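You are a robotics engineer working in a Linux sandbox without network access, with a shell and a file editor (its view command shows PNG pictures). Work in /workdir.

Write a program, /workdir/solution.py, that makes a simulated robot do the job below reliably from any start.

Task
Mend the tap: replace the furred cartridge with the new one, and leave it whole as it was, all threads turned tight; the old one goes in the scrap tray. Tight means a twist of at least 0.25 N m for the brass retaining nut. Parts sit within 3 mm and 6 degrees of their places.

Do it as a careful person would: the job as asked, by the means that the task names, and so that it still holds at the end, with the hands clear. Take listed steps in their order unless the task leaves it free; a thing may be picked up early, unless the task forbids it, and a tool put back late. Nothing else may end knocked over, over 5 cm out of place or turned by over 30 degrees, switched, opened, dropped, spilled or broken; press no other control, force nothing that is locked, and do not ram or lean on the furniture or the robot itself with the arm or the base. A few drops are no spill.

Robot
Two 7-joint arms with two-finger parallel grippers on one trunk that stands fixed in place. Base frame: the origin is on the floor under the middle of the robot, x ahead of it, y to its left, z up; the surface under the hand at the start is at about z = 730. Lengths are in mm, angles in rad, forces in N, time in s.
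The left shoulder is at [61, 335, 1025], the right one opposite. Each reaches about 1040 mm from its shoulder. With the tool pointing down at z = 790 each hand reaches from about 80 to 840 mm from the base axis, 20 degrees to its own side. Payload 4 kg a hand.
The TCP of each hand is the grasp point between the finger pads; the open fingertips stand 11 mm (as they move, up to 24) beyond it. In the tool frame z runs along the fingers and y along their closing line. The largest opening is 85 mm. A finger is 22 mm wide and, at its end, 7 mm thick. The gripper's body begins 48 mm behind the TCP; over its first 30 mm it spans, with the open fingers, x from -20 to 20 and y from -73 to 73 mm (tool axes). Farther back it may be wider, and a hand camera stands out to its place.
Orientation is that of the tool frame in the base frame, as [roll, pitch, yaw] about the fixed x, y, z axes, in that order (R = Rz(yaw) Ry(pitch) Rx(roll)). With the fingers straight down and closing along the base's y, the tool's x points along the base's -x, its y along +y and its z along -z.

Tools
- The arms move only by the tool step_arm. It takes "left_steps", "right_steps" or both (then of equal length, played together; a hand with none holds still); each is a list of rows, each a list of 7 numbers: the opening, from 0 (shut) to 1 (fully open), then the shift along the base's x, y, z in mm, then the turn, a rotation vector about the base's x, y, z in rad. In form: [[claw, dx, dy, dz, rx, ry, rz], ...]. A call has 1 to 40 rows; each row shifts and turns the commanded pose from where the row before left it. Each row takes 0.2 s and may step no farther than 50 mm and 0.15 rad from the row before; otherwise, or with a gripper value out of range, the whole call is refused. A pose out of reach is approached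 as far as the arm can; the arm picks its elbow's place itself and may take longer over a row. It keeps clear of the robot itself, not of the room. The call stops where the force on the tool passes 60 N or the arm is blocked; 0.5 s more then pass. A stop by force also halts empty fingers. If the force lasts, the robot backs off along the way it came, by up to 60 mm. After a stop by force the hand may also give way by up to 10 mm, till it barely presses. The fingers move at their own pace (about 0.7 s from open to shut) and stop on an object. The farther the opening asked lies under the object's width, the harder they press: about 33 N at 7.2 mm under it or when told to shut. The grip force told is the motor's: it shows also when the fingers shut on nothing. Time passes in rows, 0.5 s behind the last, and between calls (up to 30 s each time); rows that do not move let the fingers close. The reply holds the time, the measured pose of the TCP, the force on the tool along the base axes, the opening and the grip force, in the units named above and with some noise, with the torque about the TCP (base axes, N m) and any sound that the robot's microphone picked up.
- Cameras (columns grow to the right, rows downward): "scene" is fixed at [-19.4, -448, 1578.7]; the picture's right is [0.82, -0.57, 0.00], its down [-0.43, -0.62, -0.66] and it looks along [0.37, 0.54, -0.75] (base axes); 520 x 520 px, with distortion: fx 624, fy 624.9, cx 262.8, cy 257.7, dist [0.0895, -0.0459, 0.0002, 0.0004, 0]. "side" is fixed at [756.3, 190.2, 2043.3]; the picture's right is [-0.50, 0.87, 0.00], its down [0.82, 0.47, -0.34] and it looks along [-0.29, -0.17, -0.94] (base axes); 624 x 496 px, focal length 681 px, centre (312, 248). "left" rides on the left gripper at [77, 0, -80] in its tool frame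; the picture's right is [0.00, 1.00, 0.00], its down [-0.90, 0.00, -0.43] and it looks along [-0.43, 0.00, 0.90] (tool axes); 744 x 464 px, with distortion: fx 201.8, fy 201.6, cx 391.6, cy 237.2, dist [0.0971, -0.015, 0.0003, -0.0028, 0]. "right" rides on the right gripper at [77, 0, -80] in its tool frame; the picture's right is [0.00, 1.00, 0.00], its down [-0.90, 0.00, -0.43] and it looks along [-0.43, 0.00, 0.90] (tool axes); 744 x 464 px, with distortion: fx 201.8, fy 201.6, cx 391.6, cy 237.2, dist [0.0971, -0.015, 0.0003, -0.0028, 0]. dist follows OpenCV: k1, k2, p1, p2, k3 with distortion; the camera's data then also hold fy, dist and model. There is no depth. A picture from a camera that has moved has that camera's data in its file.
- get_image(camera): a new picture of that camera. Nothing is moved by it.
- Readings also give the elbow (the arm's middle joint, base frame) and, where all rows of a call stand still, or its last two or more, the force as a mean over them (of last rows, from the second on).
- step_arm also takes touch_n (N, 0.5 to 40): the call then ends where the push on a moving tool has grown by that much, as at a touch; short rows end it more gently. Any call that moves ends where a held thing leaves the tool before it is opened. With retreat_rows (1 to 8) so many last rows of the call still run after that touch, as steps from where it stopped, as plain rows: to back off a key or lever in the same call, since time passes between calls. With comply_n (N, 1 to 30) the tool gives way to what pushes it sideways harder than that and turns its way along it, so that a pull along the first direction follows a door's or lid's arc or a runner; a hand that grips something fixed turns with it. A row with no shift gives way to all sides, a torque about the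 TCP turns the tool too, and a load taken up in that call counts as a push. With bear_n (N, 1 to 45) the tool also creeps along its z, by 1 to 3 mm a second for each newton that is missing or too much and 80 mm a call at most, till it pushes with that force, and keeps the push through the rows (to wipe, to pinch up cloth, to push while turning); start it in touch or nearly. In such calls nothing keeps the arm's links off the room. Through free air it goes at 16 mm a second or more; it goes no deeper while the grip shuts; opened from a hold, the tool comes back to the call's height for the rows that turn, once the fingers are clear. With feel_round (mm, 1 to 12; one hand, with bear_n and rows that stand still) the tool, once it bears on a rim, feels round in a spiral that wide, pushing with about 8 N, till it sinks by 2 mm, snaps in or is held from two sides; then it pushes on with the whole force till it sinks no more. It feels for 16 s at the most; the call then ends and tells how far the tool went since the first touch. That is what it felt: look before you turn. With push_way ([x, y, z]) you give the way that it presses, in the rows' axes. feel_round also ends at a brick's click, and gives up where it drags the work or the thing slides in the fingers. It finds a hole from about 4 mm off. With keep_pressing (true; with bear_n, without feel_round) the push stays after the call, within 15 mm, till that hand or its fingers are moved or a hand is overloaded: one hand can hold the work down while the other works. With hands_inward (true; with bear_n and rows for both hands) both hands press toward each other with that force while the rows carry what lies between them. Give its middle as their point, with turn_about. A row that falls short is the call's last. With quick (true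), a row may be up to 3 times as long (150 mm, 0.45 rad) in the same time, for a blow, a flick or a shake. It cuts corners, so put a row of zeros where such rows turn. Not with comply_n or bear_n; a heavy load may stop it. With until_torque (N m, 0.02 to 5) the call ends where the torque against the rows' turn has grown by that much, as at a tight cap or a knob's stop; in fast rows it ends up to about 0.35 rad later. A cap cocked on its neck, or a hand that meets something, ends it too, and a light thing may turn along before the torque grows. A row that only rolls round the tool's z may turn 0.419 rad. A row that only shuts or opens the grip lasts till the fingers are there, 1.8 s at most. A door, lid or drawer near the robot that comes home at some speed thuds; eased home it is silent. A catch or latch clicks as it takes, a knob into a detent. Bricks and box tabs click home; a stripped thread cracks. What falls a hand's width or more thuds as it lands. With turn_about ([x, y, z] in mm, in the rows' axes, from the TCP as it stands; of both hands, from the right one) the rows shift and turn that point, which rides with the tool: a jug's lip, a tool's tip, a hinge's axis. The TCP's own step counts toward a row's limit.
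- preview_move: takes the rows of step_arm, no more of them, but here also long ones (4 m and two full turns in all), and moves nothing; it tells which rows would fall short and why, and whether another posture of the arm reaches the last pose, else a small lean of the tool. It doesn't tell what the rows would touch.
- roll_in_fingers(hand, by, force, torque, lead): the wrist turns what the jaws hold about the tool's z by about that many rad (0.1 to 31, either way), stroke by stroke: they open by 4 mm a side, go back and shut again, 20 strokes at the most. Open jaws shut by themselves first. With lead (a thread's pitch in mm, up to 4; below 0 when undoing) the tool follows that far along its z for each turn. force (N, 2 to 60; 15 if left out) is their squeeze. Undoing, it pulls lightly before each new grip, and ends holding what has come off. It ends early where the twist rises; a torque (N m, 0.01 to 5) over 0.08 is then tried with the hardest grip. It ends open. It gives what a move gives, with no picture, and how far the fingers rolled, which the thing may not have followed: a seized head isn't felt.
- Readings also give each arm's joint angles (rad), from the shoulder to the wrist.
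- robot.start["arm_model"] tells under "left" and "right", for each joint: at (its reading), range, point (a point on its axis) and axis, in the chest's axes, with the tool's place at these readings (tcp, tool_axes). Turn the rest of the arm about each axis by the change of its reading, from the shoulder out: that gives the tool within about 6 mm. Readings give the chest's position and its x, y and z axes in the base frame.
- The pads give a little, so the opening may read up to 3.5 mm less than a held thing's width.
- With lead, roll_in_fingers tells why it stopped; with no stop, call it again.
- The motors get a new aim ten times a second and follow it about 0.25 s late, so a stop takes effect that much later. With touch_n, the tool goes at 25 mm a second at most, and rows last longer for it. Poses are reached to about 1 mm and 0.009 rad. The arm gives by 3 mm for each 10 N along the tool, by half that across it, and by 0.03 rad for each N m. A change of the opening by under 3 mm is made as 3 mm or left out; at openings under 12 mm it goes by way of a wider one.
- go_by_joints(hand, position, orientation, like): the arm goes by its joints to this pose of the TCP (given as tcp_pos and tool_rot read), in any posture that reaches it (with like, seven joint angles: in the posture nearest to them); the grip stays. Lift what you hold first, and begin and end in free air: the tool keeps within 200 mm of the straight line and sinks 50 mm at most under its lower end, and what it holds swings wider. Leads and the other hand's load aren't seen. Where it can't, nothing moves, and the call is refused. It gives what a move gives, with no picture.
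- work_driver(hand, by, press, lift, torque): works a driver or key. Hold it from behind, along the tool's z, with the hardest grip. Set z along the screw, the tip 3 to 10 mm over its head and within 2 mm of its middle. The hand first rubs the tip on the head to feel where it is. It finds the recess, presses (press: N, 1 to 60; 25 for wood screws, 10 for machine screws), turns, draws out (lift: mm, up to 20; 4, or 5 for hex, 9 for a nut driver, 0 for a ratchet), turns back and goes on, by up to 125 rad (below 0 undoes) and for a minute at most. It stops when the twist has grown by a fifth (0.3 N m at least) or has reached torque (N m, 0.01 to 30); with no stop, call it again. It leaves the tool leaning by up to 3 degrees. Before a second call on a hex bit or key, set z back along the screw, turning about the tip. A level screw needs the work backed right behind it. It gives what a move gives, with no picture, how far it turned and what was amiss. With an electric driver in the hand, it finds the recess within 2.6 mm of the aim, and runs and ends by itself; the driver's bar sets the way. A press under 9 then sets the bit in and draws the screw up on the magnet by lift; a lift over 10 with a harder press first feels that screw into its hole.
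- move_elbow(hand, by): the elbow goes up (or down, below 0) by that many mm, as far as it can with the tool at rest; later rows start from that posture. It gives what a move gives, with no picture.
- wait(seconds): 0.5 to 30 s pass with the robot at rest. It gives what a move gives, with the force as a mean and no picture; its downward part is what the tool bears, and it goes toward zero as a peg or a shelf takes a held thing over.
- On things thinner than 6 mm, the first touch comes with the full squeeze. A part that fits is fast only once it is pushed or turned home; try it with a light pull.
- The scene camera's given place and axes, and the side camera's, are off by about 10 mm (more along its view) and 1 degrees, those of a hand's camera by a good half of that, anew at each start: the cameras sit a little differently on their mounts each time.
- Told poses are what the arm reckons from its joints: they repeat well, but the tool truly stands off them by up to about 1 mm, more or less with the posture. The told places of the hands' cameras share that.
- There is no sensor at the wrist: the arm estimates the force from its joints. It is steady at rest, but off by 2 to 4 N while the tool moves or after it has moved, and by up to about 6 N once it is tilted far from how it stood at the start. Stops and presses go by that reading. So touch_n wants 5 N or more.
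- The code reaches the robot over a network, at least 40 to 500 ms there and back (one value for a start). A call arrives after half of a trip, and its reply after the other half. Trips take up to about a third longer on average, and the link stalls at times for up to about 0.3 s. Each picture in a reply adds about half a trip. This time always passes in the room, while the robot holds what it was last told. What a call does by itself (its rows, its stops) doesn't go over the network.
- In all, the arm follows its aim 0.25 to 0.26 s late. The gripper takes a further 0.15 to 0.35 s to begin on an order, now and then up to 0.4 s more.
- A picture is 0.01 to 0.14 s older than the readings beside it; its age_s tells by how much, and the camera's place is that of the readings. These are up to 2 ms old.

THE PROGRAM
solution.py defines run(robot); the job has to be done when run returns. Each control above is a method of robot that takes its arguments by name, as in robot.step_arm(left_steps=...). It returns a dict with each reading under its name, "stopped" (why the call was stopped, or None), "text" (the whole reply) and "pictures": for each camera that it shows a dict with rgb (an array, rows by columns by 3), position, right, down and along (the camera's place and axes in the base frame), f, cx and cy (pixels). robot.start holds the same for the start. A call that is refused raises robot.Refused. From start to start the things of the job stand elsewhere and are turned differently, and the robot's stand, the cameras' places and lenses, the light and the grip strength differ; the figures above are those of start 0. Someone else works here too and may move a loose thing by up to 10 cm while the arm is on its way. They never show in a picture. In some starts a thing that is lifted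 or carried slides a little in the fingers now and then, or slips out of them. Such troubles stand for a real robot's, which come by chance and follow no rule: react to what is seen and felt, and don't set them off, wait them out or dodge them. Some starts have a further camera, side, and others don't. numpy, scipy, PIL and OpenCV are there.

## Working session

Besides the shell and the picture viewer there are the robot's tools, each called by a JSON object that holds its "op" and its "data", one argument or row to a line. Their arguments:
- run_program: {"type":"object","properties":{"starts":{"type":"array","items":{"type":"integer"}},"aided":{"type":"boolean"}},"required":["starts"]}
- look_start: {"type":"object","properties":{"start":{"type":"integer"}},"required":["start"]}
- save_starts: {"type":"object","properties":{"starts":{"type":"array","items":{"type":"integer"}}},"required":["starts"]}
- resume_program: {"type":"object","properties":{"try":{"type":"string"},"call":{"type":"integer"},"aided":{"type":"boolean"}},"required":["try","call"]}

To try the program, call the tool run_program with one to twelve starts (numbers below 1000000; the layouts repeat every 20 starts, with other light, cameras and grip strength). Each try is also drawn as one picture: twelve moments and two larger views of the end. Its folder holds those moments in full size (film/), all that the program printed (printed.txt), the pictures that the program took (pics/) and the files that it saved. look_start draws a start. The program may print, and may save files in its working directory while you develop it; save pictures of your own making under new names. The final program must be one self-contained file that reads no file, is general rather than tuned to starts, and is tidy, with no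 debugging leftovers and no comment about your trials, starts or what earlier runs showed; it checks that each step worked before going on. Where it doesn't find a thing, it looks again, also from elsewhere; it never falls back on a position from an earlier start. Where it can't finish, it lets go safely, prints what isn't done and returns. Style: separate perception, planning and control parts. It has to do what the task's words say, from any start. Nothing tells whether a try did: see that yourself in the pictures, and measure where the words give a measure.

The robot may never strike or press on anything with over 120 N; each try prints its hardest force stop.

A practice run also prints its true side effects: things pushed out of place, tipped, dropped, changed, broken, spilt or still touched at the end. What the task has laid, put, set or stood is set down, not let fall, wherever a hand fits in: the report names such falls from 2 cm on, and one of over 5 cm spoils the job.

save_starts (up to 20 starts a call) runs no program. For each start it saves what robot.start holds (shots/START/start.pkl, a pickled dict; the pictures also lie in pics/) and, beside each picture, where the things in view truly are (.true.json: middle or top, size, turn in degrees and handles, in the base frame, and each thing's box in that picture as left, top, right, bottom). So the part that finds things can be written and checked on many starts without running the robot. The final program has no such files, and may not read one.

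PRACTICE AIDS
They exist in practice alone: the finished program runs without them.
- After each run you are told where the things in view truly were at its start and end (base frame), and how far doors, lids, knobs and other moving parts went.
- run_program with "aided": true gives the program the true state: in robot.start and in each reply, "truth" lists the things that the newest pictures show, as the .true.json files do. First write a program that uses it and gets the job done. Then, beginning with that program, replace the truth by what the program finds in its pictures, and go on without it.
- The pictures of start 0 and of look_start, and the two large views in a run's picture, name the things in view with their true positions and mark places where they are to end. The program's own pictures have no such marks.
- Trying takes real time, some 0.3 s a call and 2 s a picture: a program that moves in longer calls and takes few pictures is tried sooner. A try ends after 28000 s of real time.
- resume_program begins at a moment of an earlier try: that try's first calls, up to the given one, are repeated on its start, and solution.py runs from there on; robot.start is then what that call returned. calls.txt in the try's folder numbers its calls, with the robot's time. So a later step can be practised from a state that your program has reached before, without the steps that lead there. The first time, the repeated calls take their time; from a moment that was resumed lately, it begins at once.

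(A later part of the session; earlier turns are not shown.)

```bash
cd /workdir && cat src/p2_shapes.py src/p3_fit.py
```

```text
class Lathe:
    """A solid of revolution about z. Each corner (r, z, colour) gives the colour of the face after it."""

    FINE, MARGIN = 4, 40

    def __init__(self, *corners):
        self.corners = corners
        outline = np.array([corner[:2] for corner in corners], float) + [0, self.MARGIN]
        columns, rows = ((outline.max(0) + self.MARGIN) * self.FINE).astype(int)
        inside = cv2.fillPoly(np.zeros((rows, columns), np.uint8), [np.round(outline * self.FINE).astype(np.int32)], 1)
        self.depths = (cv2.distanceTransform(1 - inside, cv2.DIST_L2, 5)
                       - cv2.distanceTransform(inside, cv2.DIST_L2, 5)) / self.FINE
        radii, heights = np.array([corner[:2] for corner in corners]).T
        self.box = Block(*[(-radii.max(), radii.max())] * 2, (heights.min(), heights.max()))

    def distance(self, points):
        """From the surface, below 0 inside; no more than about MARGIN is told."""
        rows = np.clip((points[..., 2] + self.MARGIN) * self.FINE + 0.5, 0, self.depths.shape[0] - 1)
        columns = np.minimum(np.hypot(points[..., 0], points[..., 1]) * self.FINE + 0.5, self.depths.shape[1] - 1)
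        return self.depths[rows.astype(int), columns.astype(int)]

    def hides(self, starts, ends):
        """Which of these lines of sight pass through it."""
        enter, leave = self.box.crossing(starts, ends)
        hidden = enter < leave
        shares = np.linspace(enter[hidden], leave[hidden], 40)[..., None]
        hidden[hidden] = self.distance(starts[hidden] + shares * (ends - starts)[hidden]).min(0) < -0.3
        return hidden

    def skin(self):
        """Points all over the surface."""
        rings = []
        for (r, z, _), (r2, z2, _) in zip(self.corners, self.corners[1:] + self.corners[:1]):
            for share in np.arange(0, 1, 12 / np.hypot(r2 - r, z2 - z)):
                rings.append(circle(r + share * (r2 - r), z + share * (z2 - z), 8))
        return np.concatenate(rings)

    def marks(self, eye):
        edges, ways, dots, colours = [], [], [NO_POINTS], []
        bearing, away = heading(eye), np.hypot(eye[0], eye[1])
        for (r, z, colour), (r2, z2, _) in zip(self.corners, self.corners[1:] + self.corners[:1]):
            if r > 0:
                edges += [circle(r, z, 2.5)]
                ways += [np.cross(UP, edges[-1]) / r]
            if r == r2 and z2 > z and away > r:
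                heights = np.arange(z + 1.5, z2 - 1, 2.5)[:, None]
                for angle in bearing + np.arccos(r / away) * np.array([-1, 1]):
                    edges += [r * level(angle) + heights * UP]
                    ways += [np.tile(UP, (len(heights), 1))]
            if colour:
                count = int((r + r2) * np.hypot(r2 - r, z2 - z) / 8) + 1
                angles, share = np.arange(count) * 2.4, np.linspace(0.25, 0.75, count)
                radii = r + share * (r2 - r)
                dots += [np.c_[radii * np.cos(angles), radii * np.sin(angles), z + share * (z2 - z)]]
                colours += [colour] * count
        return np.concatenate(edges), np.concatenate(ways), np.concatenate(dots), colours


class Block:
    """A box that spans the given ranges of x, y and z; `colour` is that of its top and bottom."""

    def __init__(self, xs, ys, zs, colour=None):
        self.low, self.high = np.sort(np.array([xs, ys, zs], float)).T
        self.colour = colour

    def distance(self, points):
        beyond = np.maximum(self.low - points, points - self.high)
        return np.linalg.norm(np.maximum(beyond, 0), axis=-1) + np.minimum(beyond.max(-1), 0)

    def crossing(self, starts, ends):
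        """The shares of their length at which these lines enter and leave the box."""
        ways = ends - starts + 1e-9
        near, far = (self.low + 0.3 - starts) / ways, (self.high - 0.3 - starts) / ways
        return np.minimum(near, far).max(-1, initial=0), np.maximum(near, far).min(-1, initial=1)

    def hides(self, starts, ends):
        return np.less(*self.crossing(starts, ends))

    def skin(self):
        spans = [np.linspace(a, b, int((b - a) / 10) + 2) for a, b in zip(self.low, self.high)]
        points = np.stack(np.meshgrid(*spans), -1).reshape(-1, 3)
        return points[self.distance(points) > -0.1]

    def marks(self, eye):
        edges, ways = [], []
        for axis, corner in itertools.product(range(3), itertools.product(*zip(self.low, self.high))):
            if corner[axis] == self.low[axis]:
                along = np.arange(1.5, self.high[axis] - self.low[axis] - 1, 2.0)[:, None]
                edges += [corner + along * np.eye(3)[axis]]
                ways += [np.tile(np.eye(3)[axis], (len(along), 1))]
        spans = [np.linspace(a, b, int((b - a) ** 0.5) + 2)[1:-1] for a, b in zip(self.low[:2], self.high[:2])]
        dots = np.concatenate([level_grid(*spans, z).reshape(-1, 3) for z in (self.low[2], self.high[2])])
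        dots = dots if self.colour else NO_POINTS
        return np.concatenate(edges), np.concatenate(ways), dots, [self.colour] * len(dots)


class Wires:
    """Straight edges without a solid."""

    def __init__(self, lines):
        self.lines = lines

    def hides(self, starts, ends):
        return np.zeros(len(starts), bool)

    def skin(self):
        return self.lines.reshape(-1, 3)

    def marks(self, eye):
        edges = [np.linspace(a, b, int(np.linalg.norm(b - a) / 1.5) + 2)[1:-1] for a, b in self.lines]
        ways = [np.tile((b - a) / np.linalg.norm(b - a), (len(line), 1)) for (a, b), line in zip(self.lines, edges)]
        return np.concatenate(edges), np.concatenate(ways), NO_POINTS, []


def circle(radius, height, spacing):
    angles = np.linspace(0, 2 * np.pi, int(2 * np.pi * radius / spacing) + 1, endpoint=False)
    return np.c_[radius * np.cos(angles), radius * np.sin(angles), np.full_like(angles, height)]


def level_grid(xs, ys, height):
    x, y = np.meshgrid(xs, ys, indexing="ij")
    return np.stack([x, y, np.full_like(x, height)], -1)


class Body:
    """Solids, or other bodies, together at a pose."""

    def __init__(self, *solids):
        self.solids, self.pose = solids, Pose()
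        self.points = np.concatenate([solid.skin() for solid in solids])

    def at(self, pose):
        moved = copy.copy(self)
        moved.pose = pose
        return moved

    def moved(self, frame):
        return self.at(frame @ self.pose)

    def stood(self, spot):
        """Shifted to rest on a level surface at that spot."""
        return self.at(self.pose.shifted(spot - [*self.middle()[:2], self.skin()[:, 2].min()]))

    def distance(self, points):
        inner = self.pose.inward(points)
        return np.min([solid.distance(inner) for solid in self.solids], 0)

    def hides(self, starts, ends):
        starts, ends = self.pose.inward(starts), self.pose.inward(ends)
        return np.any([solid.hides(starts, ends) for solid in self.solids], 0)

    def skin(self):
        return self.pose.outward(self.points)

    def middle(self):
        return self.pose.outward(self.points.mean(0))

    def tilt(self):
        return np.arccos(np.clip(self.pose.rot[2, 2], -1, 1))

    def marks(self, eye):
        """Points on edges with their directions, and points on faces with their colours."""
        shares = [solid.marks(self.pose.inward(eye)) for solid in self.solids]
        edges, ways, dots, colours = (np.concatenate(kind) for kind in zip(*shares))
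        return self.pose.outward(edges), ways @ self.pose.rot.T, self.pose.outward(dots), colours


def fingertip(opening):
    """How far the fingertips stand beyond the TCP."""
    return np.sqrt(56.8 ** 2 - (opening / 2 - 5.44) ** 2) - 32.04


@functools.lru_cache
def hand_body(opening):
    """The gripper, its camera and the wrist, in the tool frame."""
    half, tip = opening / 2, fingertip(opening)
    solids = [Block((-20, 20), (-45 - opening / 3, 45 + opening / 3), (-100, -48)),
              Block((-42, 42), (-45, 45), (-330, -75)), Block((-58, -20), (-20, 20), (-100, -58)),
              Block((35, 100), (-16, 16), (-125, -74)), Block((35, 88), (-46, 46), (-185, -140))]
    for side in (-1, 1):
        solids += [Block((-11, 11), (side * half, side * (half + 7)), (tip - 38, tip)),
                   Block((-16, 16), (side * half, side * (half + 24)), (-50, tip - 36))]
    return Body(*solids)


def finger_edges():
    """The edges of the wide open fingers that the hand's camera sees."""
    lines = np.array([[(11, 1.35, -37.5), (11, 1.35, -4)], [(11, 6.45, -37.5), (11, 6.45, -4)],
                      [(-11, 0, -37.5), (-11, 0, -4)], [(-7, 0, -0.3), (7, 0, -0.3)],
                      [(11, 1.4, -37.5), (11, 6.4, -37.5)], [(11, 0, -3.8), (11, 6.4, -3.8)],
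                      [(-11, -0.5, -37.5), (-11, 2.6, -37.5)]]) + [0, OPEN / 2, fingertip(OPEN)]
    return Body(Wires(np.r_[lines, lines * [1, -1, 1]]))
def shifts(reach, axes=np.eye(3)[:2]):
    """Freedoms of a fit: shifts along these axes, by default the level ones."""
    return [np.r_[axis * reach, 0, 0, 0] for axis in axes]


def turns(reach, axes=(UP,)):
    """Freedoms of a fit: turns about these axes, by default the upright one."""
    return [np.r_[0, 0, 0, axis * reach] for axis in axes]


class Sighting:
    """The points on a body's edges and faces that a view should show, in the body's own frame."""

    def __init__(self, body, view, cover):
        edges, ways, dots, colours = body.marks(view.eye)
        points = np.r_[edges, dots]
        facing = ~body.hides(points, np.broadcast_to(view.eye, points.shape))
        seen = facing.copy()
        seen[facing] = view.shows(points[facing], cover)
        on_edge, on_face = np.split(seen, [len(edges)])
        self.view, self.share = view, seen.sum() / facing.sum()
        self.edges, self.ways = body.pose.inward(edges[on_edge]), ways[on_edge] @ body.pose.rot
        self.faces = {colour: body.pose.inward(dots[on_face & (colours == colour)]) for colour in set(colours[on_face])}

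    def agreement(self, body, changes, step):
        """How well the picture shows the body after each small change (shift, turn about its middle).

        Gives three pairs of a sum and its weight: for the edges, for the edges that run in the direction
        least borne out, and for the faces' colours.
        """
        view, middle, sums = self.view, body.middle(), np.zeros((3, 2, len(changes)))
        blur = 0.7 * 2 ** max(0, round(np.log2(step * view.focal[0] / np.linalg.norm(view.eye - middle))))
        rots, centres = turn(changes[:, 3:]).transpose(0, 2, 1), middle + changes[:, None, :3]

        def sample(kind, points):
            return view.sample(view.layer(kind, blur), (body.pose.outward(points) - middle) @ rots + centres)

        if len(self.edges):
            run = view.project(body.pose.outward(self.edges + self.ways)) - view.project(body.pose.outward(self.edges))
            weights, angles = np.minimum(np.linalg.norm(run, axis=1), 1), 2 * np.arctan2(run[:, 1], run[:, 0])
            doubled = np.c_[np.cos(angles), np.sin(angles)]
            found = -np.sum(sample("edges", self.edges) * doubled, -1) * weights
            for row, values in enumerate((found, weights)):
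                sums[0, row] = values.sum(-1)
                sums[1, row] = values.sum(-1) - np.linalg.norm(values @ doubled, axis=-1)
        for colour, dots in self.faces.items():
            sums[2, 0] += sample(colour, dots).sum(1)
            sums[2, 1] += len(dots)
        return sums


@dataclass
class Match:
    """A body as fitted to pictures: how its edges, its worst edges and its colours agree, and how much shows."""
    body: Body
    edges: float
    worst: float
    colours: float
    share: float

    @property
    def merit(self):
        return min(self.edges, 1.3 * self.worst) * min(self.colours / 0.4, 1) * min(self.share / 0.6, 1)


def best_first(matches):
    return sorted(matches, key=lambda match: -match.merit)


def fit(body, views, cover, freedoms, finest=0.1):
    """Search from coarse to fine for the pose near the body's own that the pictures bear out best.

    Each freedom is the largest change that is tried at first, either way; `finest` is the last step in mm.
    """
    freedoms = np.array(freedoms)
    count = 3 if len(freedoms) < 4 else 2
    grid = np.array(list(itertools.product(np.arange(-count, count + 1) / count, repeat=len(freedoms))))
    sighted_at = np.inf
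    while True:
        if np.abs(body.skin() - sighted_at).max() > 2:
            sighted_at, sightings = body.skin(), [Sighting(body, view, cover) for view in views]
        changes, step = grid @ freedoms, np.linalg.norm(freedoms[:, :3], axis=1).max() / count
        sums = sum(sighting.agreement(body, changes, step) for sighting in sightings)
        edges, worst, colours = sums[:, 0] / (sums[:, 1] + [[10], [10], [3]])
        best = np.argmax(edges + 0.3 * colours - 1e-4 * np.sum(grid ** 2, 1))
        rot, middle = turn(changes[best, 3:]), body.middle()
        body = body.at(Pose(middle + changes[best, :3] - rot @ middle, rot) @ body.pose)
        if step < finest:
            return Match(body, edges[best], worst[best], colours[best], max(sighting.share for sighting in sightings))
        freedoms = freedoms / 2
```

```bash
cd /workdir && cat src/p4_parts.py src/p5_scene.py
```

```text
@dataclass(eq=False)
class Thing:
    """What is known beforehand of a thing. Its frame stands on its foot, z along its axis."""
    name: str
    shape: Body
    colour: str
    symmetry: int = 0           # how often a full turn about z shows it the same; 0 for a round thing
    tilts: tuple = (0.0,)       # the tilts of its axis at which it may come to rest
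    seat: float = 0.0           # the height of its foot in the whole tap
    grips: tuple = ()           # where to take it, standing and lying: height above its foot, width
    proud: float = 0.0          # how far it stands above its seat until it is pressed or screwed home

    def rests(self):
        """A choice of the ways it may be turned at rest."""
        for tilt in self.tilts:
            span = 2 * np.pi / self.symmetry if self.symmetry else 2 * np.pi if 0 < tilt < np.pi else 0.1
            yield from (turn(UP * yaw) @ turn([tilt, 0, 0]) for yaw in np.arange(0, span, np.pi / 6))


def ring(name, colour, inner, outer, height, seat):
    shape = Lathe((inner, 0, colour), (outer, 0, colour), (outer, height, colour), (inner, height, colour))
    return Thing(name, Body(shape), colour, 0, (0, np.pi / 2), seat, ((height / 2, 2 * outer),))


def cartridge(name, body, neck, spindle):
    shape = Lathe((0, 0, body), (14.2, 0, body), (17.5, 3, neck), (17.5, 9.5, body), (17.5, 36.4, body),
                  (16.5, 37.2, body), (11, 37.2, neck), (11, 59.8, neck), (9.6, 61, neck), (4.8, 61, spindle),
                  (4.8, 78.2, spindle), (3.8, 79, spindle), (0, 79, None))
    return Thing(name, Body(shape), body, 0, (0, np.pi / 2), 72, ((49.5, 22), (20, 35)))


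ANY_WAY = (0, np.pi / 2, np.pi)
LEVER = Thing("lever", Body(
    Lathe((5, 0, "grey"), (18.5, 0, "grey"), (18.5, 19.5, "grey"), (16, 23.5, "grey"), (0, 23.5, None),
          (0, 14, None), (5, 14, None)),
    Block((-82, -15), (-8.9, 8.9), (17.5, 24), "grey")), "grey", 1, ANY_WAY, 138, ((11, 38),), 1.5)
DOME = Thing("dome cover", Body(
    Lathe((26.5, 0, None), (29.1, 0, "grey"), (29.1, 34, "grey"), (24.3, 41.7, "grey"), (12.1, 44.1, None),
          (13.1, 42.1, "grey"), (22.8, 38.5, "grey"), (26.5, 31, "grey"))), "grey", 0, ANY_WAY, 92, ((20, 58),), 1.7)
NUT = Thing("retaining nut", Body(
    Lathe((22.5, 0, "brass"), (25, 0, "brass"), (25, 24.5, "brass"), (11.75, 24.5, None),
          (11.75, 21.3, "brass"), (22.5, 21.3, "brass"))), "brass", 0, ANY_WAY, 96, ((13, 50),), 4.6)
LIMITER = ring("limiter ring", "red", 11.9, 15.4, 9, 121)
PRESSURE_RING = ring("pressure ring", "black", 12.1, 17.35, 7.5, 109)
OLD = cartridge("furred cartridge", "olive", "olive", "olive")
NEW = cartridge("new cartridge", "blue", "grey", "brass")
COVERS = (LEVER, DOME, LIMITER, NUT, PRESSURE_RING)     # from the top down

SLAB = Block((-74.5, 74.5), (-74.5, 74.5), (0, 20), "speckled")
COLUMN = Lathe((0, 20, None), (31.5, 20, None), (31.5, 23, None), (28, 23, None), (28, 92, "grey"), (21.5, 92, None),
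               (21.5, 105, "brass"), (18.3, 105, None), (18.3, 72, None), (0, 72, None))
SPOUT = Block((-107, -25), (-13, 13), (68, 82), "grey")
TAP = Thing("tap", Body(SLAB, COLUMN, SPOUT), "speckled", 1)
TRAY = Thing("scrap tray", Body(
    Block((-62, 62), (-51.5, 51.5), (0, 4), "grey"),
    *[Block((62 * side, 64.5 * side), (-54, 54), (0, 28)) for side in (-1, 1)],
    *[Block((-64.5, 64.5), (51.5 * side, 54 * side), (0, 28)) for side in (-1, 1)]), "grey", 2)
BOARD = Thing("spares board", Body(Block((-49.5, 49.5), (-49.5, 49.5), (0, 8), "board")), "board", 4)
CELL = 3.0
MAP = level_grid(np.arange(60, 960, CELL), np.arange(-780, 780, CELL), 0.0)

LIKELY, SURE, CERTAIN = 0.18, 0.25, 0.35    # the merit that a match needs: to be looked into, expected, unexpected


def cells(points):
    """The indices of the map's cells under these points."""
    index = np.round((points[..., :2] - MAP[0, 0, :2]) / CELL).astype(int)
    return tuple(np.moveaxis(np.clip(index, 0, np.array(MAP.shape[:2]) - 1), -1, 0))


def disc(radius):
    return cv2.getStructuringElement(cv2.MORPH_ELLIPSE, (2 * round(radius / CELL) + 1,) * 2)


def peaks(strength, spacing, least):
    """The places of a map's highest values, the highest first, no nearer to each other than `spacing`."""
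    strength = strength.copy()
    while strength.max() > least:
        row, column = np.unravel_index(strength.argmax(), strength.shape)
        yield MAP[row, column]
        cv2.circle(strength, (int(column), int(row)), int(spacing / CELL), least, -1)


class HandCamera:
    """A hand's camera. How it sits on its mount is found from the wide open fingers in its pictures."""

    NOMINAL = Pose([76.6, 0, -79.8], np.array([[0, 1, 0], [-0.9025, 0, -0.4307], [-0.4307, 0, 0.9025]]).T)

    def __init__(self, pictures, tool, table):
        """`tool` is the pose at which the first picture was taken, which has to show the table."""
        views, axes = [View(picture, self.NOMINAL) for picture in pictures], self.NOMINAL.rot.T
        rough = fit(finger_edges(), views, [], shifts(18, axes), 0.5)
        fine = fit(rough.body, views, [], shifts(1.2, axes) + turns(0.03, axes), 0.04)
        self.mount, self.trusted = fine.body.pose.inverse() @ self.NOMINAL, fine.edges > 0.55
        view = View(pictures[0], tool @ self.mount)
        points = level_grid(np.arange(330, 600, 8.0), np.arange(-450, 450, 8.0), table)
        self.wood = np.median(view.sample(view.rgb, points)[view.shows(points, [])], 0)

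    def view(self, picture, hand):
        return View(picture, hand.pose @ self.mount, self.wood, [hand])


class Scene:
    """What is where, as far as it has been seen."""

    def __init__(self):
        self.table = 730.0
        self.bodies = {}
        self.mounted = [OLD, *reversed(COVERS)]
        self.bare = self.top = self.tall = np.zeros(MAP.shape[:2], np.uint8)

    def others(self, thing):
        left_out = [TAP, *self.mounted] if thing is TAP else [thing]
        return [body for other, body in self.bodies.items() if other not in left_out]

    def seat(self, part):
        return self.bodies[TAP].pose.raised(part.seat)

    def model(self, thing):
        return self.with_parts(TAP.shape) if thing is TAP else thing.shape

    def with_parts(self, solid):
        return Body(solid, *[part.shape.at(Pose(UP * part.seat)) for part in self.mounted])

    def note(self, thing, pose):
        self.bodies[thing] = thing.shape.at(pose)
        if thing is TAP:
            self.bodies.update({part: part.shape.at(self.seat(part)) for part in self.mounted})

    def forget(self, part):
        self.bodies.pop(part, None)
        self.mounted = [other for other in self.mounted if other is not part]

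    def map_table(self, views):
        """Where the bare table shows in any of the views, and how far its top reaches."""
        wood = np.max([smooth(view.sample(view.layer("wood"), MAP + UP * self.table), 1.5) for view in views], 0)
        bare = cv2.morphologyEx((wood > 0.5).astype(np.uint8), cv2.MORPH_OPEN, disc(9))
        outline = max(cv2.findContours(bare, cv2.RETR_EXTERNAL, cv2.CHAIN_APPROX_SIMPLE)[0], key=cv2.contourArea)
        self.top = cv2.fillConvexPoly(np.zeros_like(bare), cv2.convexHull(outline), 1)
        self.bare = cv2.morphologyEx(bare, cv2.MORPH_CLOSE, disc(9)) * self.top

    def map_background(self):
        """Whatever hides the table behind the tap counts as tall, and is left alone."""
        behind = MAP[..., 0] > self.bodies[TAP].pose.pos[0] + 110
        self.tall = cv2.morphologyEx((1 - self.bare) * behind, cv2.MORPH_OPEN, disc(30))
        self.top = self.top * (1 - cv2.dilate(self.tall, disc(15)))

    def relief(self, bodies):
        """A map of the height of the table with these bodies on it."""
        heights = np.full(MAP.shape[:2], self.table, np.float32)
        for body in bodies:
            skin = body.skin()
            window = tuple(slice(*ends) for ends in cells(np.array([skin.min(0) - CELL, skin.max(0) + 2 * CELL])))
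            points = MAP[window] + UP * skin[:, 2].max()
            for _ in range(25):
                points[..., 2] -= np.maximum(body.distance(points) - 1.5, 0)
            heights[window] = np.maximum(heights[window], (points[..., 2] - 1.5) * (body.distance(points) < 2))
        return heights

    def ground(self, thing):
        """A map of the surfaces that the thing may be lying on."""
        bases = [body for base, body in self.bodies.items() if base in (TRAY, BOARD) and thing.seat]
        if thing.seat and TAP in self.bodies:
            bases.append(Body(SLAB).at(self.bodies[TAP].pose))
        return self.relief(bases)

    def guesses(self, thing, views, near, reach):
        """The thing in each way of resting at each place where its colour shows, and a part on the tap too."""
        shape, ground, cover = self.model(thing), self.ground(thing), self.others(thing)
        points, size = MAP + UP * (ground[..., None] + shape.middle()[2]), np.ptp(shape.points[:, 1])
        strength = 0
        for view in views:
            found = view.sample(view.layer(thing.colour), points) * self.top
            found *= (found > 0.2) & (np.linalg.norm(MAP - near * [1, 1, 0], axis=-1) < reach + size)
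            found[found > 0] *= view.shows(points[found > 0], cover)
            strength = strength + smooth(found, size / 5 / CELL)
        most = 6 if not thing.seat else 150 if thing.colour == "grey" else 25
        for seed in first(most, peaks(strength, max(20, size / 2), 0.12)):
            yield [shape.at(Pose(rot=rot)).stood(seed + UP * ground[cells(seed)]) for rot in thing.rests()]
        if thing.seat and np.linalg.norm((self.seat(thing).pos - near)[:2]) < reach:
            yield [shape.at(self.seat(thing).raised(height)) for height in np.arange(0, 155 - thing.seat, 4)]

    def weeded(self, thing, views):
        """The views without the edges of the other things on the table, which might pass for this thing's."""
        return [view.without([body for body in self.others(thing) if body in self.others(TAP)]) for view in views]

    def search(self, thing, views, near=np.zeros(3), reach=np.inf):
        """The matches that the views bear out best, the best first."""
        cover, leeway = self.others(thing), max(12, np.ptp(thing.shape.points[:, 1]) / 4)
        views, rough = self.weeded(thing, views), []
        for guesses in self.guesses(thing, views, near, reach):
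            rough += best_first([fit(guess, views, cover, shifts(leeway), leeway / 4) for guess in guesses])[:4]
        rough = best_first(rough)[:20 if thing.seat else 8]
        fine = [self.refine(thing, match.body, views, leeway / 2, 0.3) for match in rough]
        return best_first(match for match in fine if self.top[cells(match.body.middle())])

    def refine(self, thing, body, views, leeway, angle):
        """Fit a resting thing's place and heading."""
        headed = thing.symmetry or np.sin(body.tilt()) > 0.1
        return fit(body, views, self.others(thing), shifts(leeway) + turns(angle) * bool(headed))

    def follow(self, thing, view):
        """Fit a thing anew near where it was, or farther off if it was moved. Tells whether the view shows it."""
        body = self.model(thing).at(self.bodies[thing].pose)
        match = self.refine(thing, body, [view], 7, 0.12)
        if match.merit < SURE:
            match = best_first([match] + self.search(thing, [view], body.middle(), 120))[0]
            if match.merit < CERTAIN:
                return False
        if thing is TAP:
            match = fit(self.with_parts(COLUMN).at(match.body.pose), [view], [], shifts(2.5), 0.05)
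        self.note(thing, match.body.pose)
        return True

    def spot(self, thing, views):
        """Note the thing where the views show it best. Tells whether they show it."""
        matches = [match for match in self.search(thing, views) if match.merit > LIKELY]
        if matches:
            self.note(thing, matches[0].body.pose)
        return bool(matches)

    def suspects(self, thing, view):
        """A few bodies at different places that deserve a closer look."""
        bodies = []
        for match in self.search(thing, [view]):
            if match.merit > LIKELY and all(np.linalg.norm(match.body.middle() - body.middle()) > 30 for body in bodies):
                bodies.append(match.body)
        return bodies[:3]

    def examine(self, thing, views, near):
        """Note the thing if close views show it near that place, however it may lean. Tells whether they do."""
        for match in self.search(thing, views, near, 15)[:1]:
            views, freedoms = self.weeded(thing, views), shifts(5, np.eye(3)) + turns(0.25, np.eye(3)[:2])
            askew = fit(match.body, views, self.others(thing), freedoms)
            askew = self.refine(thing, askew.body, views, 2, 0.1)
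            match = askew if askew.merit > match.merit + 0.1 else match
            if match.merit > CERTAIN:
                self.note(thing, match.body.pose)
                return True
        return False

    def is_seated(self, part, view):
        """Whether the view shows the part at the height and heading of its seat."""
        seat = self.seat(part)
        freedoms = shifts(9, [UP]) + turns(0.2) * part.symmetry
        match = fit(part.shape.at(seat), [view], self.others(part), freedoms)
        off = seat.inverse() @ match.body.pose
        return match.merit > SURE and abs(off.pos[2]) < 2.8 and abs(heading(off.rot[:, 0])) < 0.07

    def is_scrapped(self, part):
        inside = self.bodies[TRAY].pose.inward(self.bodies[part].middle())
        return np.all(np.abs(inside) < [55, 45, 50])

    def is_fast(self, part):
        """Whether the part sits where it may be snapped or screwed on."""
        return part.proud > 0 and np.linalg.norm(self.bodies[part].pose.pos - self.seat(part).pos) < 7

    def way_out(self, body):
        """How far a part has to rise to be clear of the tap, or of what else it rests on."""
        tap = self.model(TAP).at(self.bodies[TAP].pose)
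        on_tap = np.linalg.norm((body.pose.pos - tap.pose.pos)[:2]) < 20
        return 15 + on_tap * max(0, tap.skin()[:, 2].max() - body.skin()[:, 2].min())

    def held(self, part, body, view, hand):
        """Fit a carried part: it stays as it was gripped, unless it is plainly seen to have sunk or swung."""
        across, closing, _ = hand.rot.T
        spin = turns(0.1, [body.pose.rot[:, 2]]) * part.symmetry
        kept = fit(body, [view], [], shifts(0.8, [UP]) + spin, 0.05)
        sunk = best_first(fit(body.moved(Pose(-UP * depth)), [view], [], shifts(3, [UP]) + spin, 0.05)
                          for depth in range(4, 30, 6))[0]
        swung = []
        for start in (kept.body, sunk.body):
            swing = 0.3 * np.r_[np.cross(closing, start.middle() - hand.outward(UP * 12)), closing]
            swung.append(fit(start, [view], [], shifts(3, [UP]) + shifts(1, [across]) + [swing] + spin, 0.05))
        best = sunk if sunk.merit > kept.merit + 0.04 else kept
        return max(best, *swung, key=lambda match: match.merit - 0.08 * (match is not best))
```

```bash
cd /workdir && cat src/p6_plan.py src/p7_arm.py
```

```text
HOVER = 55.0
YAWS = sorted(np.arange(-5, 7) * np.pi / 6, key=abs)
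LEANS = (0, 0.3, -0.3, 0.66, -0.66, 0.87)      # above 0 the camera is on the upper side
PULLING_LEAN = 0.66                             # leaves room for the hand that holds the tap down


@dataclass
class Move:
    """An arm picks a part of some width at a pose of its tool, and puts it down as `put`."""
    arm: "Arm"
    width: float
    pick: Pose
    put: Body = None
    final: bool = False

    @property
    def opening(self):
        return min(self.width + 20, OPEN)

    def place(self, hold):
        """The tool's pose at the end, if the part has the pose `hold` in its frame."""
        return self.put.pose @ hold.inverse()


def wanting(heights, points):
    """How far these points would have to rise to be above a map of heights."""
    return np.max(heights[cells(points)] - points[:, 2])


def tilted_to(axis, new_axis):
    normal = np.cross(axis, new_axis)
    return turn(normal * np.arctan2(np.linalg.norm(normal), axis @ new_axis) / max(np.linalg.norm(normal), 1e-9))


class Planner:
    """Plans moves and routes among all things but the part to be moved; with no part, as if the tap were whole."""

    def __init__(self, scene, part=None):
        self.scene, self.part = scene, part
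        covers = [] if part or TAP not in scene.bodies else [cover.shape.at(scene.seat(cover)) for cover in COVERS]
        relief = scene.relief(scene.others(part) + covers)
        free = scene.bare * (relief < scene.table + 1)
        self.room = cv2.distanceTransform(free.astype(np.uint8), cv2.DIST_L2, 5) * CELL
        relief[scene.tall > 0] = scene.table + 280
        self.close, self.wide = cv2.dilate(relief, disc(3)), cv2.dilate(relief, disc(18))

    def route(self, arm, goal, load=None):
        """Up, across and down to the goal: high with an empty hand, as low as is safe with a load."""
        points = np.concatenate([hand_body(arm.opening if load else arm.claw).skin(), load.skin() if load else NO_POINTS])
        safe = np.maximum(self.wide + 20, self.scene.table + (30 if load else 175))
        path = [arm.aim] + arm.sweep(arm.aim, goal, 25)
        lowest = min(arm.aim.pos[2], goal.pos[2]) if load else 0
        heights = [max(pose.pos[2] + wanting(safe, pose.outward(points)), lowest or pose.pos[2]) for pose in path]
        path = [pose.raised(max(heights[max(i - 1, 0):i + 2]) - pose.pos[2]) for i, pose in enumerate(path)]
        return [path[0], *path, path[-1], goal]

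    def way_down(self, arm, load):
        """A route to just above a free spot where the load can be set down as it is held."""
        body = load.moved(arm.pose)
        for move in self.parkings(Move(arm, arm.opening, arm.pose), body, resting_axis(body)):
            return self.route(arm, move.place(load.pose).raised(40), load)
        return self.route(arm, Pose(self.spots(body.middle(), 50)[0] + UP * 130, arm.aim.rot), load)

    def allows(self, move, pose):
        """Whether the open hand can come down to this pose."""
        return (move.arm.reaches(pose) and move.arm.reaches(self.overhead(pose))
                and wanting(self.close, pose.outward(hand_body(move.opening).skin())) < 0)

    def grasp(self, body, rot):
        """The width gripped and the tool's pose, with the fingertips clear of the faces the part is to rest on."""
        axis = body.pose.rot[:, 2]
        lying = abs(axis[2]) < 0.8
        height, width = self.part.grips[-1 if lying else 0]
        tip = body.pose.outward(UP * height) + 9 * rot[:, 2]
        for up in [axis] * bool(lying) + [UP]:
            tip = tip + up * max(0, np.min(body.skin() @ up) + 1.5 - tip @ up + 11 * abs(rot[:, 0] @ up))
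        return width, Pose(tip - rot[:, 2] * fingertip(width), rot)

    def picks(self, arms, body, leans=LEANS):
        """The ways to take the part, the plainest first."""
        axis = body.pose.rot[:, 2]
        if self.part.symmetry:
            closings = [body.pose.rot[:, 1] * side for side in (-1, 1) if abs(body.pose.rot[2, 1]) < 0.4]
        elif abs(axis[2]) < 0.99:
            closings = [level(heading(axis) + side * np.pi / 2) for side in (-1, 1)]
        else:
            closings = [tilted_to(UP * np.sign(axis[2]), axis) @ level(yaw - np.pi / 2) for yaw in YAWS]
        choices = []
        for arm, closing, lean in itertools.product(arms, closings, leans):
            flat = level(heading(closing))
            yaw = wrap(heading(closing) + np.pi / 2)
            rot = tilted_to(flat, closing) @ turn(flat * lean) @ attitude(yaw)
            cost = abs(lean) + 0.1 * abs(yaw) + np.linalg.norm(body.pose.pos - arm.shoulder) / 2000
            choices.append((cost, Move(arm, *self.grasp(body, rot))))
        return (move for _, move in sorted(choices, key=lambda choice: choice[0]) if self.allows(move, move.pick))

    def spots(self, near, room):
        """Places on the table with that much room round them, the nearest to the tap and to `near` first."""
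        away = [np.linalg.norm((MAP - pos)[..., :2], axis=-1) for pos in (self.scene.bodies[TAP].pose.pos, near)]
        handy = (self.room > room) / (away[0] + 0.6 * away[1])
        return [spot + UP * self.scene.table for spot in first(50, peaks(handy, 30, 0))]

    def puts(self, move, body, axis, spots):
        """The move with each possible way of ending it at one of the spots, the part's axis tilted as given."""
        hold = move.pick.inverse() @ body.pose
        rot = tilted_to(body.pose.rot[:, 2], axis) @ move.pick.rot
        if -rot[2, 2] < np.cos(0.95):
            return
        for yaw, spot in itertools.product(YAWS, spots):
            turned = turn(UP * (yaw - yaw_and_swing(rot)[0])) @ rot
            ended = replace(move, put=body.at(Pose(rot=turned) @ hold).stood(spot))
            if self.allows(ended, ended.place(hold)):
                yield ended

    def parkings(self, move, body, axis):
        """Endings of the move on the bare table: first those with plenty of room, then tighter ones."""
        for room in (40, 20):
            for ended in self.puts(move, body, axis, self.spots(body.middle(), room + 20)):
                if self.room[cells(ended.put.skin())].min() >= room:
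                    yield ended

    def finishing(self, move, body, goal):
        """Endings of the move at the goal: TAP, TRAY or, for None, upright on the table."""
        axis = body.pose.rot[:, 2]
        if goal is TRAY:
            floor = self.scene.bodies[TRAY].pose.outward(UP * 4)
            yield from self.puts(move, body, resting_axis(body), [floor])
        elif goal is None and axis[2] > 0.8:
            yield from self.parkings(move, body, UP)
        elif goal is TAP and move.pick.rot[:, 2] @ axis < -0.995:
            hold = move.pick.inverse() @ body.pose
            seat = self.scene.seat(self.part)
            rot = seat.rot if self.part.symmetry else tilted_to(attitude(0) @ hold.rot @ UP, UP) @ attitude(0) @ hold.rot
            ended = replace(move, put=body.at(Pose(seat.pos, rot)))
            if self.allows(ended, ended.place(hold)):
                yield ended

    def righting(self, move, body):
        """Endings of the move that bring the part a quarter turn nearer to upright."""
        axis = body.pose.rot[:, 2]
        ahead = level(heading(move.pick.rot[:, 1]) + np.pi / 2)
        for new_axis in [] if axis[2] > 0.8 else [UP] if axis[2] > -0.8 else [ahead, -ahead]:
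            yield from self.parkings(move, body, new_axis)

    def advances(self, arms, body, goal, leans=LEANS):
        """Moves that get the part to its goal, else turn it toward upright."""
        moves = list(self.picks(arms, body, leans))
        for move in moves:
            yield from (replace(ended, final=True) for ended in first(2, self.finishing(move, body, goal)))
        for move in moves:
            yield from first(2, self.righting(move, body))

    def plans(self, arms, goal, all_arms, leans):
        """Moves for `arms`, the best first. If none advances the part, it is shifted to where one does."""
        body = self.scene.bodies[self.part]
        yield from self.advances(arms, body, goal, leans)
        for move in first(6, self.picks(arms, body, leans)):
            endings = self.parkings(move, body, resting_axis(body))
            yield from first(2, (ended for ended in endings if any(self.advances(all_arms, ended.put, goal))))

    def stations(self, move):
        """The main poses that the tool goes through in a move."""
        place = move.place(move.pick.inverse() @ self.scene.bodies[self.part].pose)
        return [self.overhead(move.pick), move.pick, move.pick.raised(HOVER), place.raised(HOVER), place,
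                self.overhead(place)]

    def overhead(self, pose):
        return pose.raised(self.scene.table + 215 - pose.pos[2])

    def vantage(self, arm, pose):
        """The pose itself if the hand can be there; else the first such pose above it or toward home."""
        for share in np.linspace(0, 1, 30):
            trial = pose.shifted(share * (arm.home.pos - pose.pos) * [1, 1, 0])
            trial = trial.raised(max(0, wanting(self.wide + 25, trial.outward(hand_body(OPEN).skin()))))
            if arm.reaches(trial) and arm.reaches(self.overhead(trial)):
                return trial
        return arm.home


def resting_axis(body):
    """The body's axis once it has settled on a level surface."""
    axis = body.pose.rot[:, 2]
    return UP * np.sign(axis[2]) if abs(axis[2]) > 0.8 else level(heading(axis))
class Setback(Exception):
    """A step did not go as planned."""


class Arm:
    """One arm: its reach, its readings and its elementary moves."""

    UPPER, FORE, WRIST = 421.0, 314.0, 310.0

    def __init__(self, robot, hand):
        self.robot, self.hand = robot, hand
        self.side = 1 if hand == "left" else -1
        self.shoulder = np.array([60, 335 * self.side, 1025.0])
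        self.home = Pose([480, 335 * self.side, 1080], attitude(0))
        self.claw = OPEN
        self.read(robot.start)
        self.aim = self.pose

    def read(self, reply):
        self.pose = Pose(reply[self.hand + "_tcp_pos"],
                         Rotation.from_euler("xyz", reply[self.hand + "_tool_rot"]).as_matrix())
        self.opening = reply[self.hand + "_opening"]
        self.support = reply[self.hand + "_ft_force"][2]
        self.twist = reply[self.hand + "_wrist_torque"][2]
        self.stopped, self.heard = reply.get("stopped"), str(reply.get("heard"))

    def bearing(self, pos):
        return heading(pos - self.shoulder)

    def wound(self, pose):
        """How far the hand is turned from pointing its camera away from the shoulder."""
        return wrap(yaw_and_swing(pose.rot)[0] - self.bearing(pose.pos))

    def reaches(self, pose):
        """Whether the pose leaves elbow and wrist well inside their ranges."""
        way = pose.pos - self.WRIST * pose.rot[:, 2] - self.shoulder
        span = np.linalg.norm(way)
        if not 290 < span < 705:
            return False
        droop = np.arccos((span ** 2 + self.FORE ** 2 - self.UPPER ** 2) / (2 * span * self.FORE))
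        forearm = turn(level(heading(way) + np.pi / 2) * droop) @ way / span
        return forearm @ pose.rot[:, 2] > np.cos(1.9) and abs(self.wound(pose)) < 2.3

    def sweep(self, start, end, pace=45.0, rate=0.14):
        """Poses in steps of at most `pace` mm and `rate` rad from start to end, without winding the wrist up."""
        (yaw, swing), (yaw2, swing2) = [(self.bearing(pose.pos) + self.wound(pose), yaw_and_swing(pose.rot)[1])
                                        for pose in (start, end)]
        angle = abs(yaw2 - yaw) + np.linalg.norm(swing2 - swing)
        count = int(max(np.linalg.norm(end.pos - start.pos) / pace, angle / rate)) + 1
        return [Pose(start.pos + share * (end.pos - start.pos),
                     attitude(yaw + share * (yaw2 - yaw), swing + share * (swing2 - swing)))
                for share in np.arange(1, count + 1) / count]

    def path(self, poses, *steps):
        return [pose for start, end in zip([self.aim, *poses], poses) for pose in self.sweep(start, end, *steps)]

    def rows(self, poses):
        return {self.hand + "_steps": [
            [self.claw / OPEN, *map(float, new.pos - old.pos), *map(float, turn_between(old.rot, new.rot))]
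            for old, new in zip([self.aim, *poses], poses)]}

    def can_pass(self, poses):
        """Asks the robot whether the arm can go through these poses."""
        return "fall short" not in self.robot.preview_move(**self.rows(self.path(poses, 400, 0.5)))["text"]

    def step(self, poses, **limits):
        """Play these poses as rows. Tells whether they were played to the end."""
        for first in range(0, len(poses), 40):
            batch = poses[first:first + 40]
            self.read(self.robot.step_arm(**self.rows(batch), **limits))
            miss = self.pose.pos - batch[-1].pos
            arrived = not self.stopped and np.linalg.norm(miss) < 2
            self.aim = Pose(batch[-1].pos + 0.4 * miss, self.pose.rot) if arrived else self.pose
            if self.stopped:
                return False
        return True

    def move(self, *poses, pace=45.0, **limits):
        return self.step(self.path(poses, pace), **limits)

    def travel(self, *poses, **limits):
        """Move through free air."""
        if not self.move(*poses, **limits) or np.linalg.norm(self.pose.pos - poses[-1].pos) > 8:
            raise Setback(f"the {self.hand} hand did not arrive ({self.stopped})")

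    def rise(self, height, **limits):
        return self.move(self.aim.raised(height), **limits)

    def feel(self, pose, force=7):
        """Go slowly toward a pose. Tells whether something was touched on the way."""
        return not self.move(pose, pace=3.5, touch_n=force)

    def centre(self, pose):
        """Come within a fraction of a millimetre of standing over that pose."""
        for _ in range(3):
            if np.linalg.norm((self.pose.pos - pose.pos)[:2]) > 0.4:
                self.move(Pose([*pose.pos[:2], self.aim.pos[2]], pose.rot))

    def roll(self, angle, pitch=0.0, **limits):
        """Turn about the tool's z, anticlockwise as seen from above, following a thread of that pitch."""
        count, rise = int(abs(angle) / 0.4) + 1, pitch * angle / (2 * np.pi)
        return self.step([Pose(self.aim.pos + UP * rise * share, self.aim.rot @ turn(-UP * angle * share))
                          for share in np.arange(1, count + 1) / count], **limits)

    def grip(self, opening):
        self.claw = min(opening, OPEN)
        self.step([self.aim])

    def holds(self, width):
        return self.claw == 0 and -5 < self.opening - width < 3

    def go_home(self):
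        """By the joints, into the posture that has the elbow up and the wrist unwound."""
        self.read(self.robot.go_by_joints(hand=self.hand, position=self.home.pos.tolist(),
                                          orientation=[np.pi, 0.0, 0.0], like=[0.0, 0.4, 0.0, 1.5, 0.0, 1.25, 0.0]))
        self.aim = self.pose

    def is_home(self):
        return np.linalg.norm(self.pose.pos - self.home.pos) < 10
```

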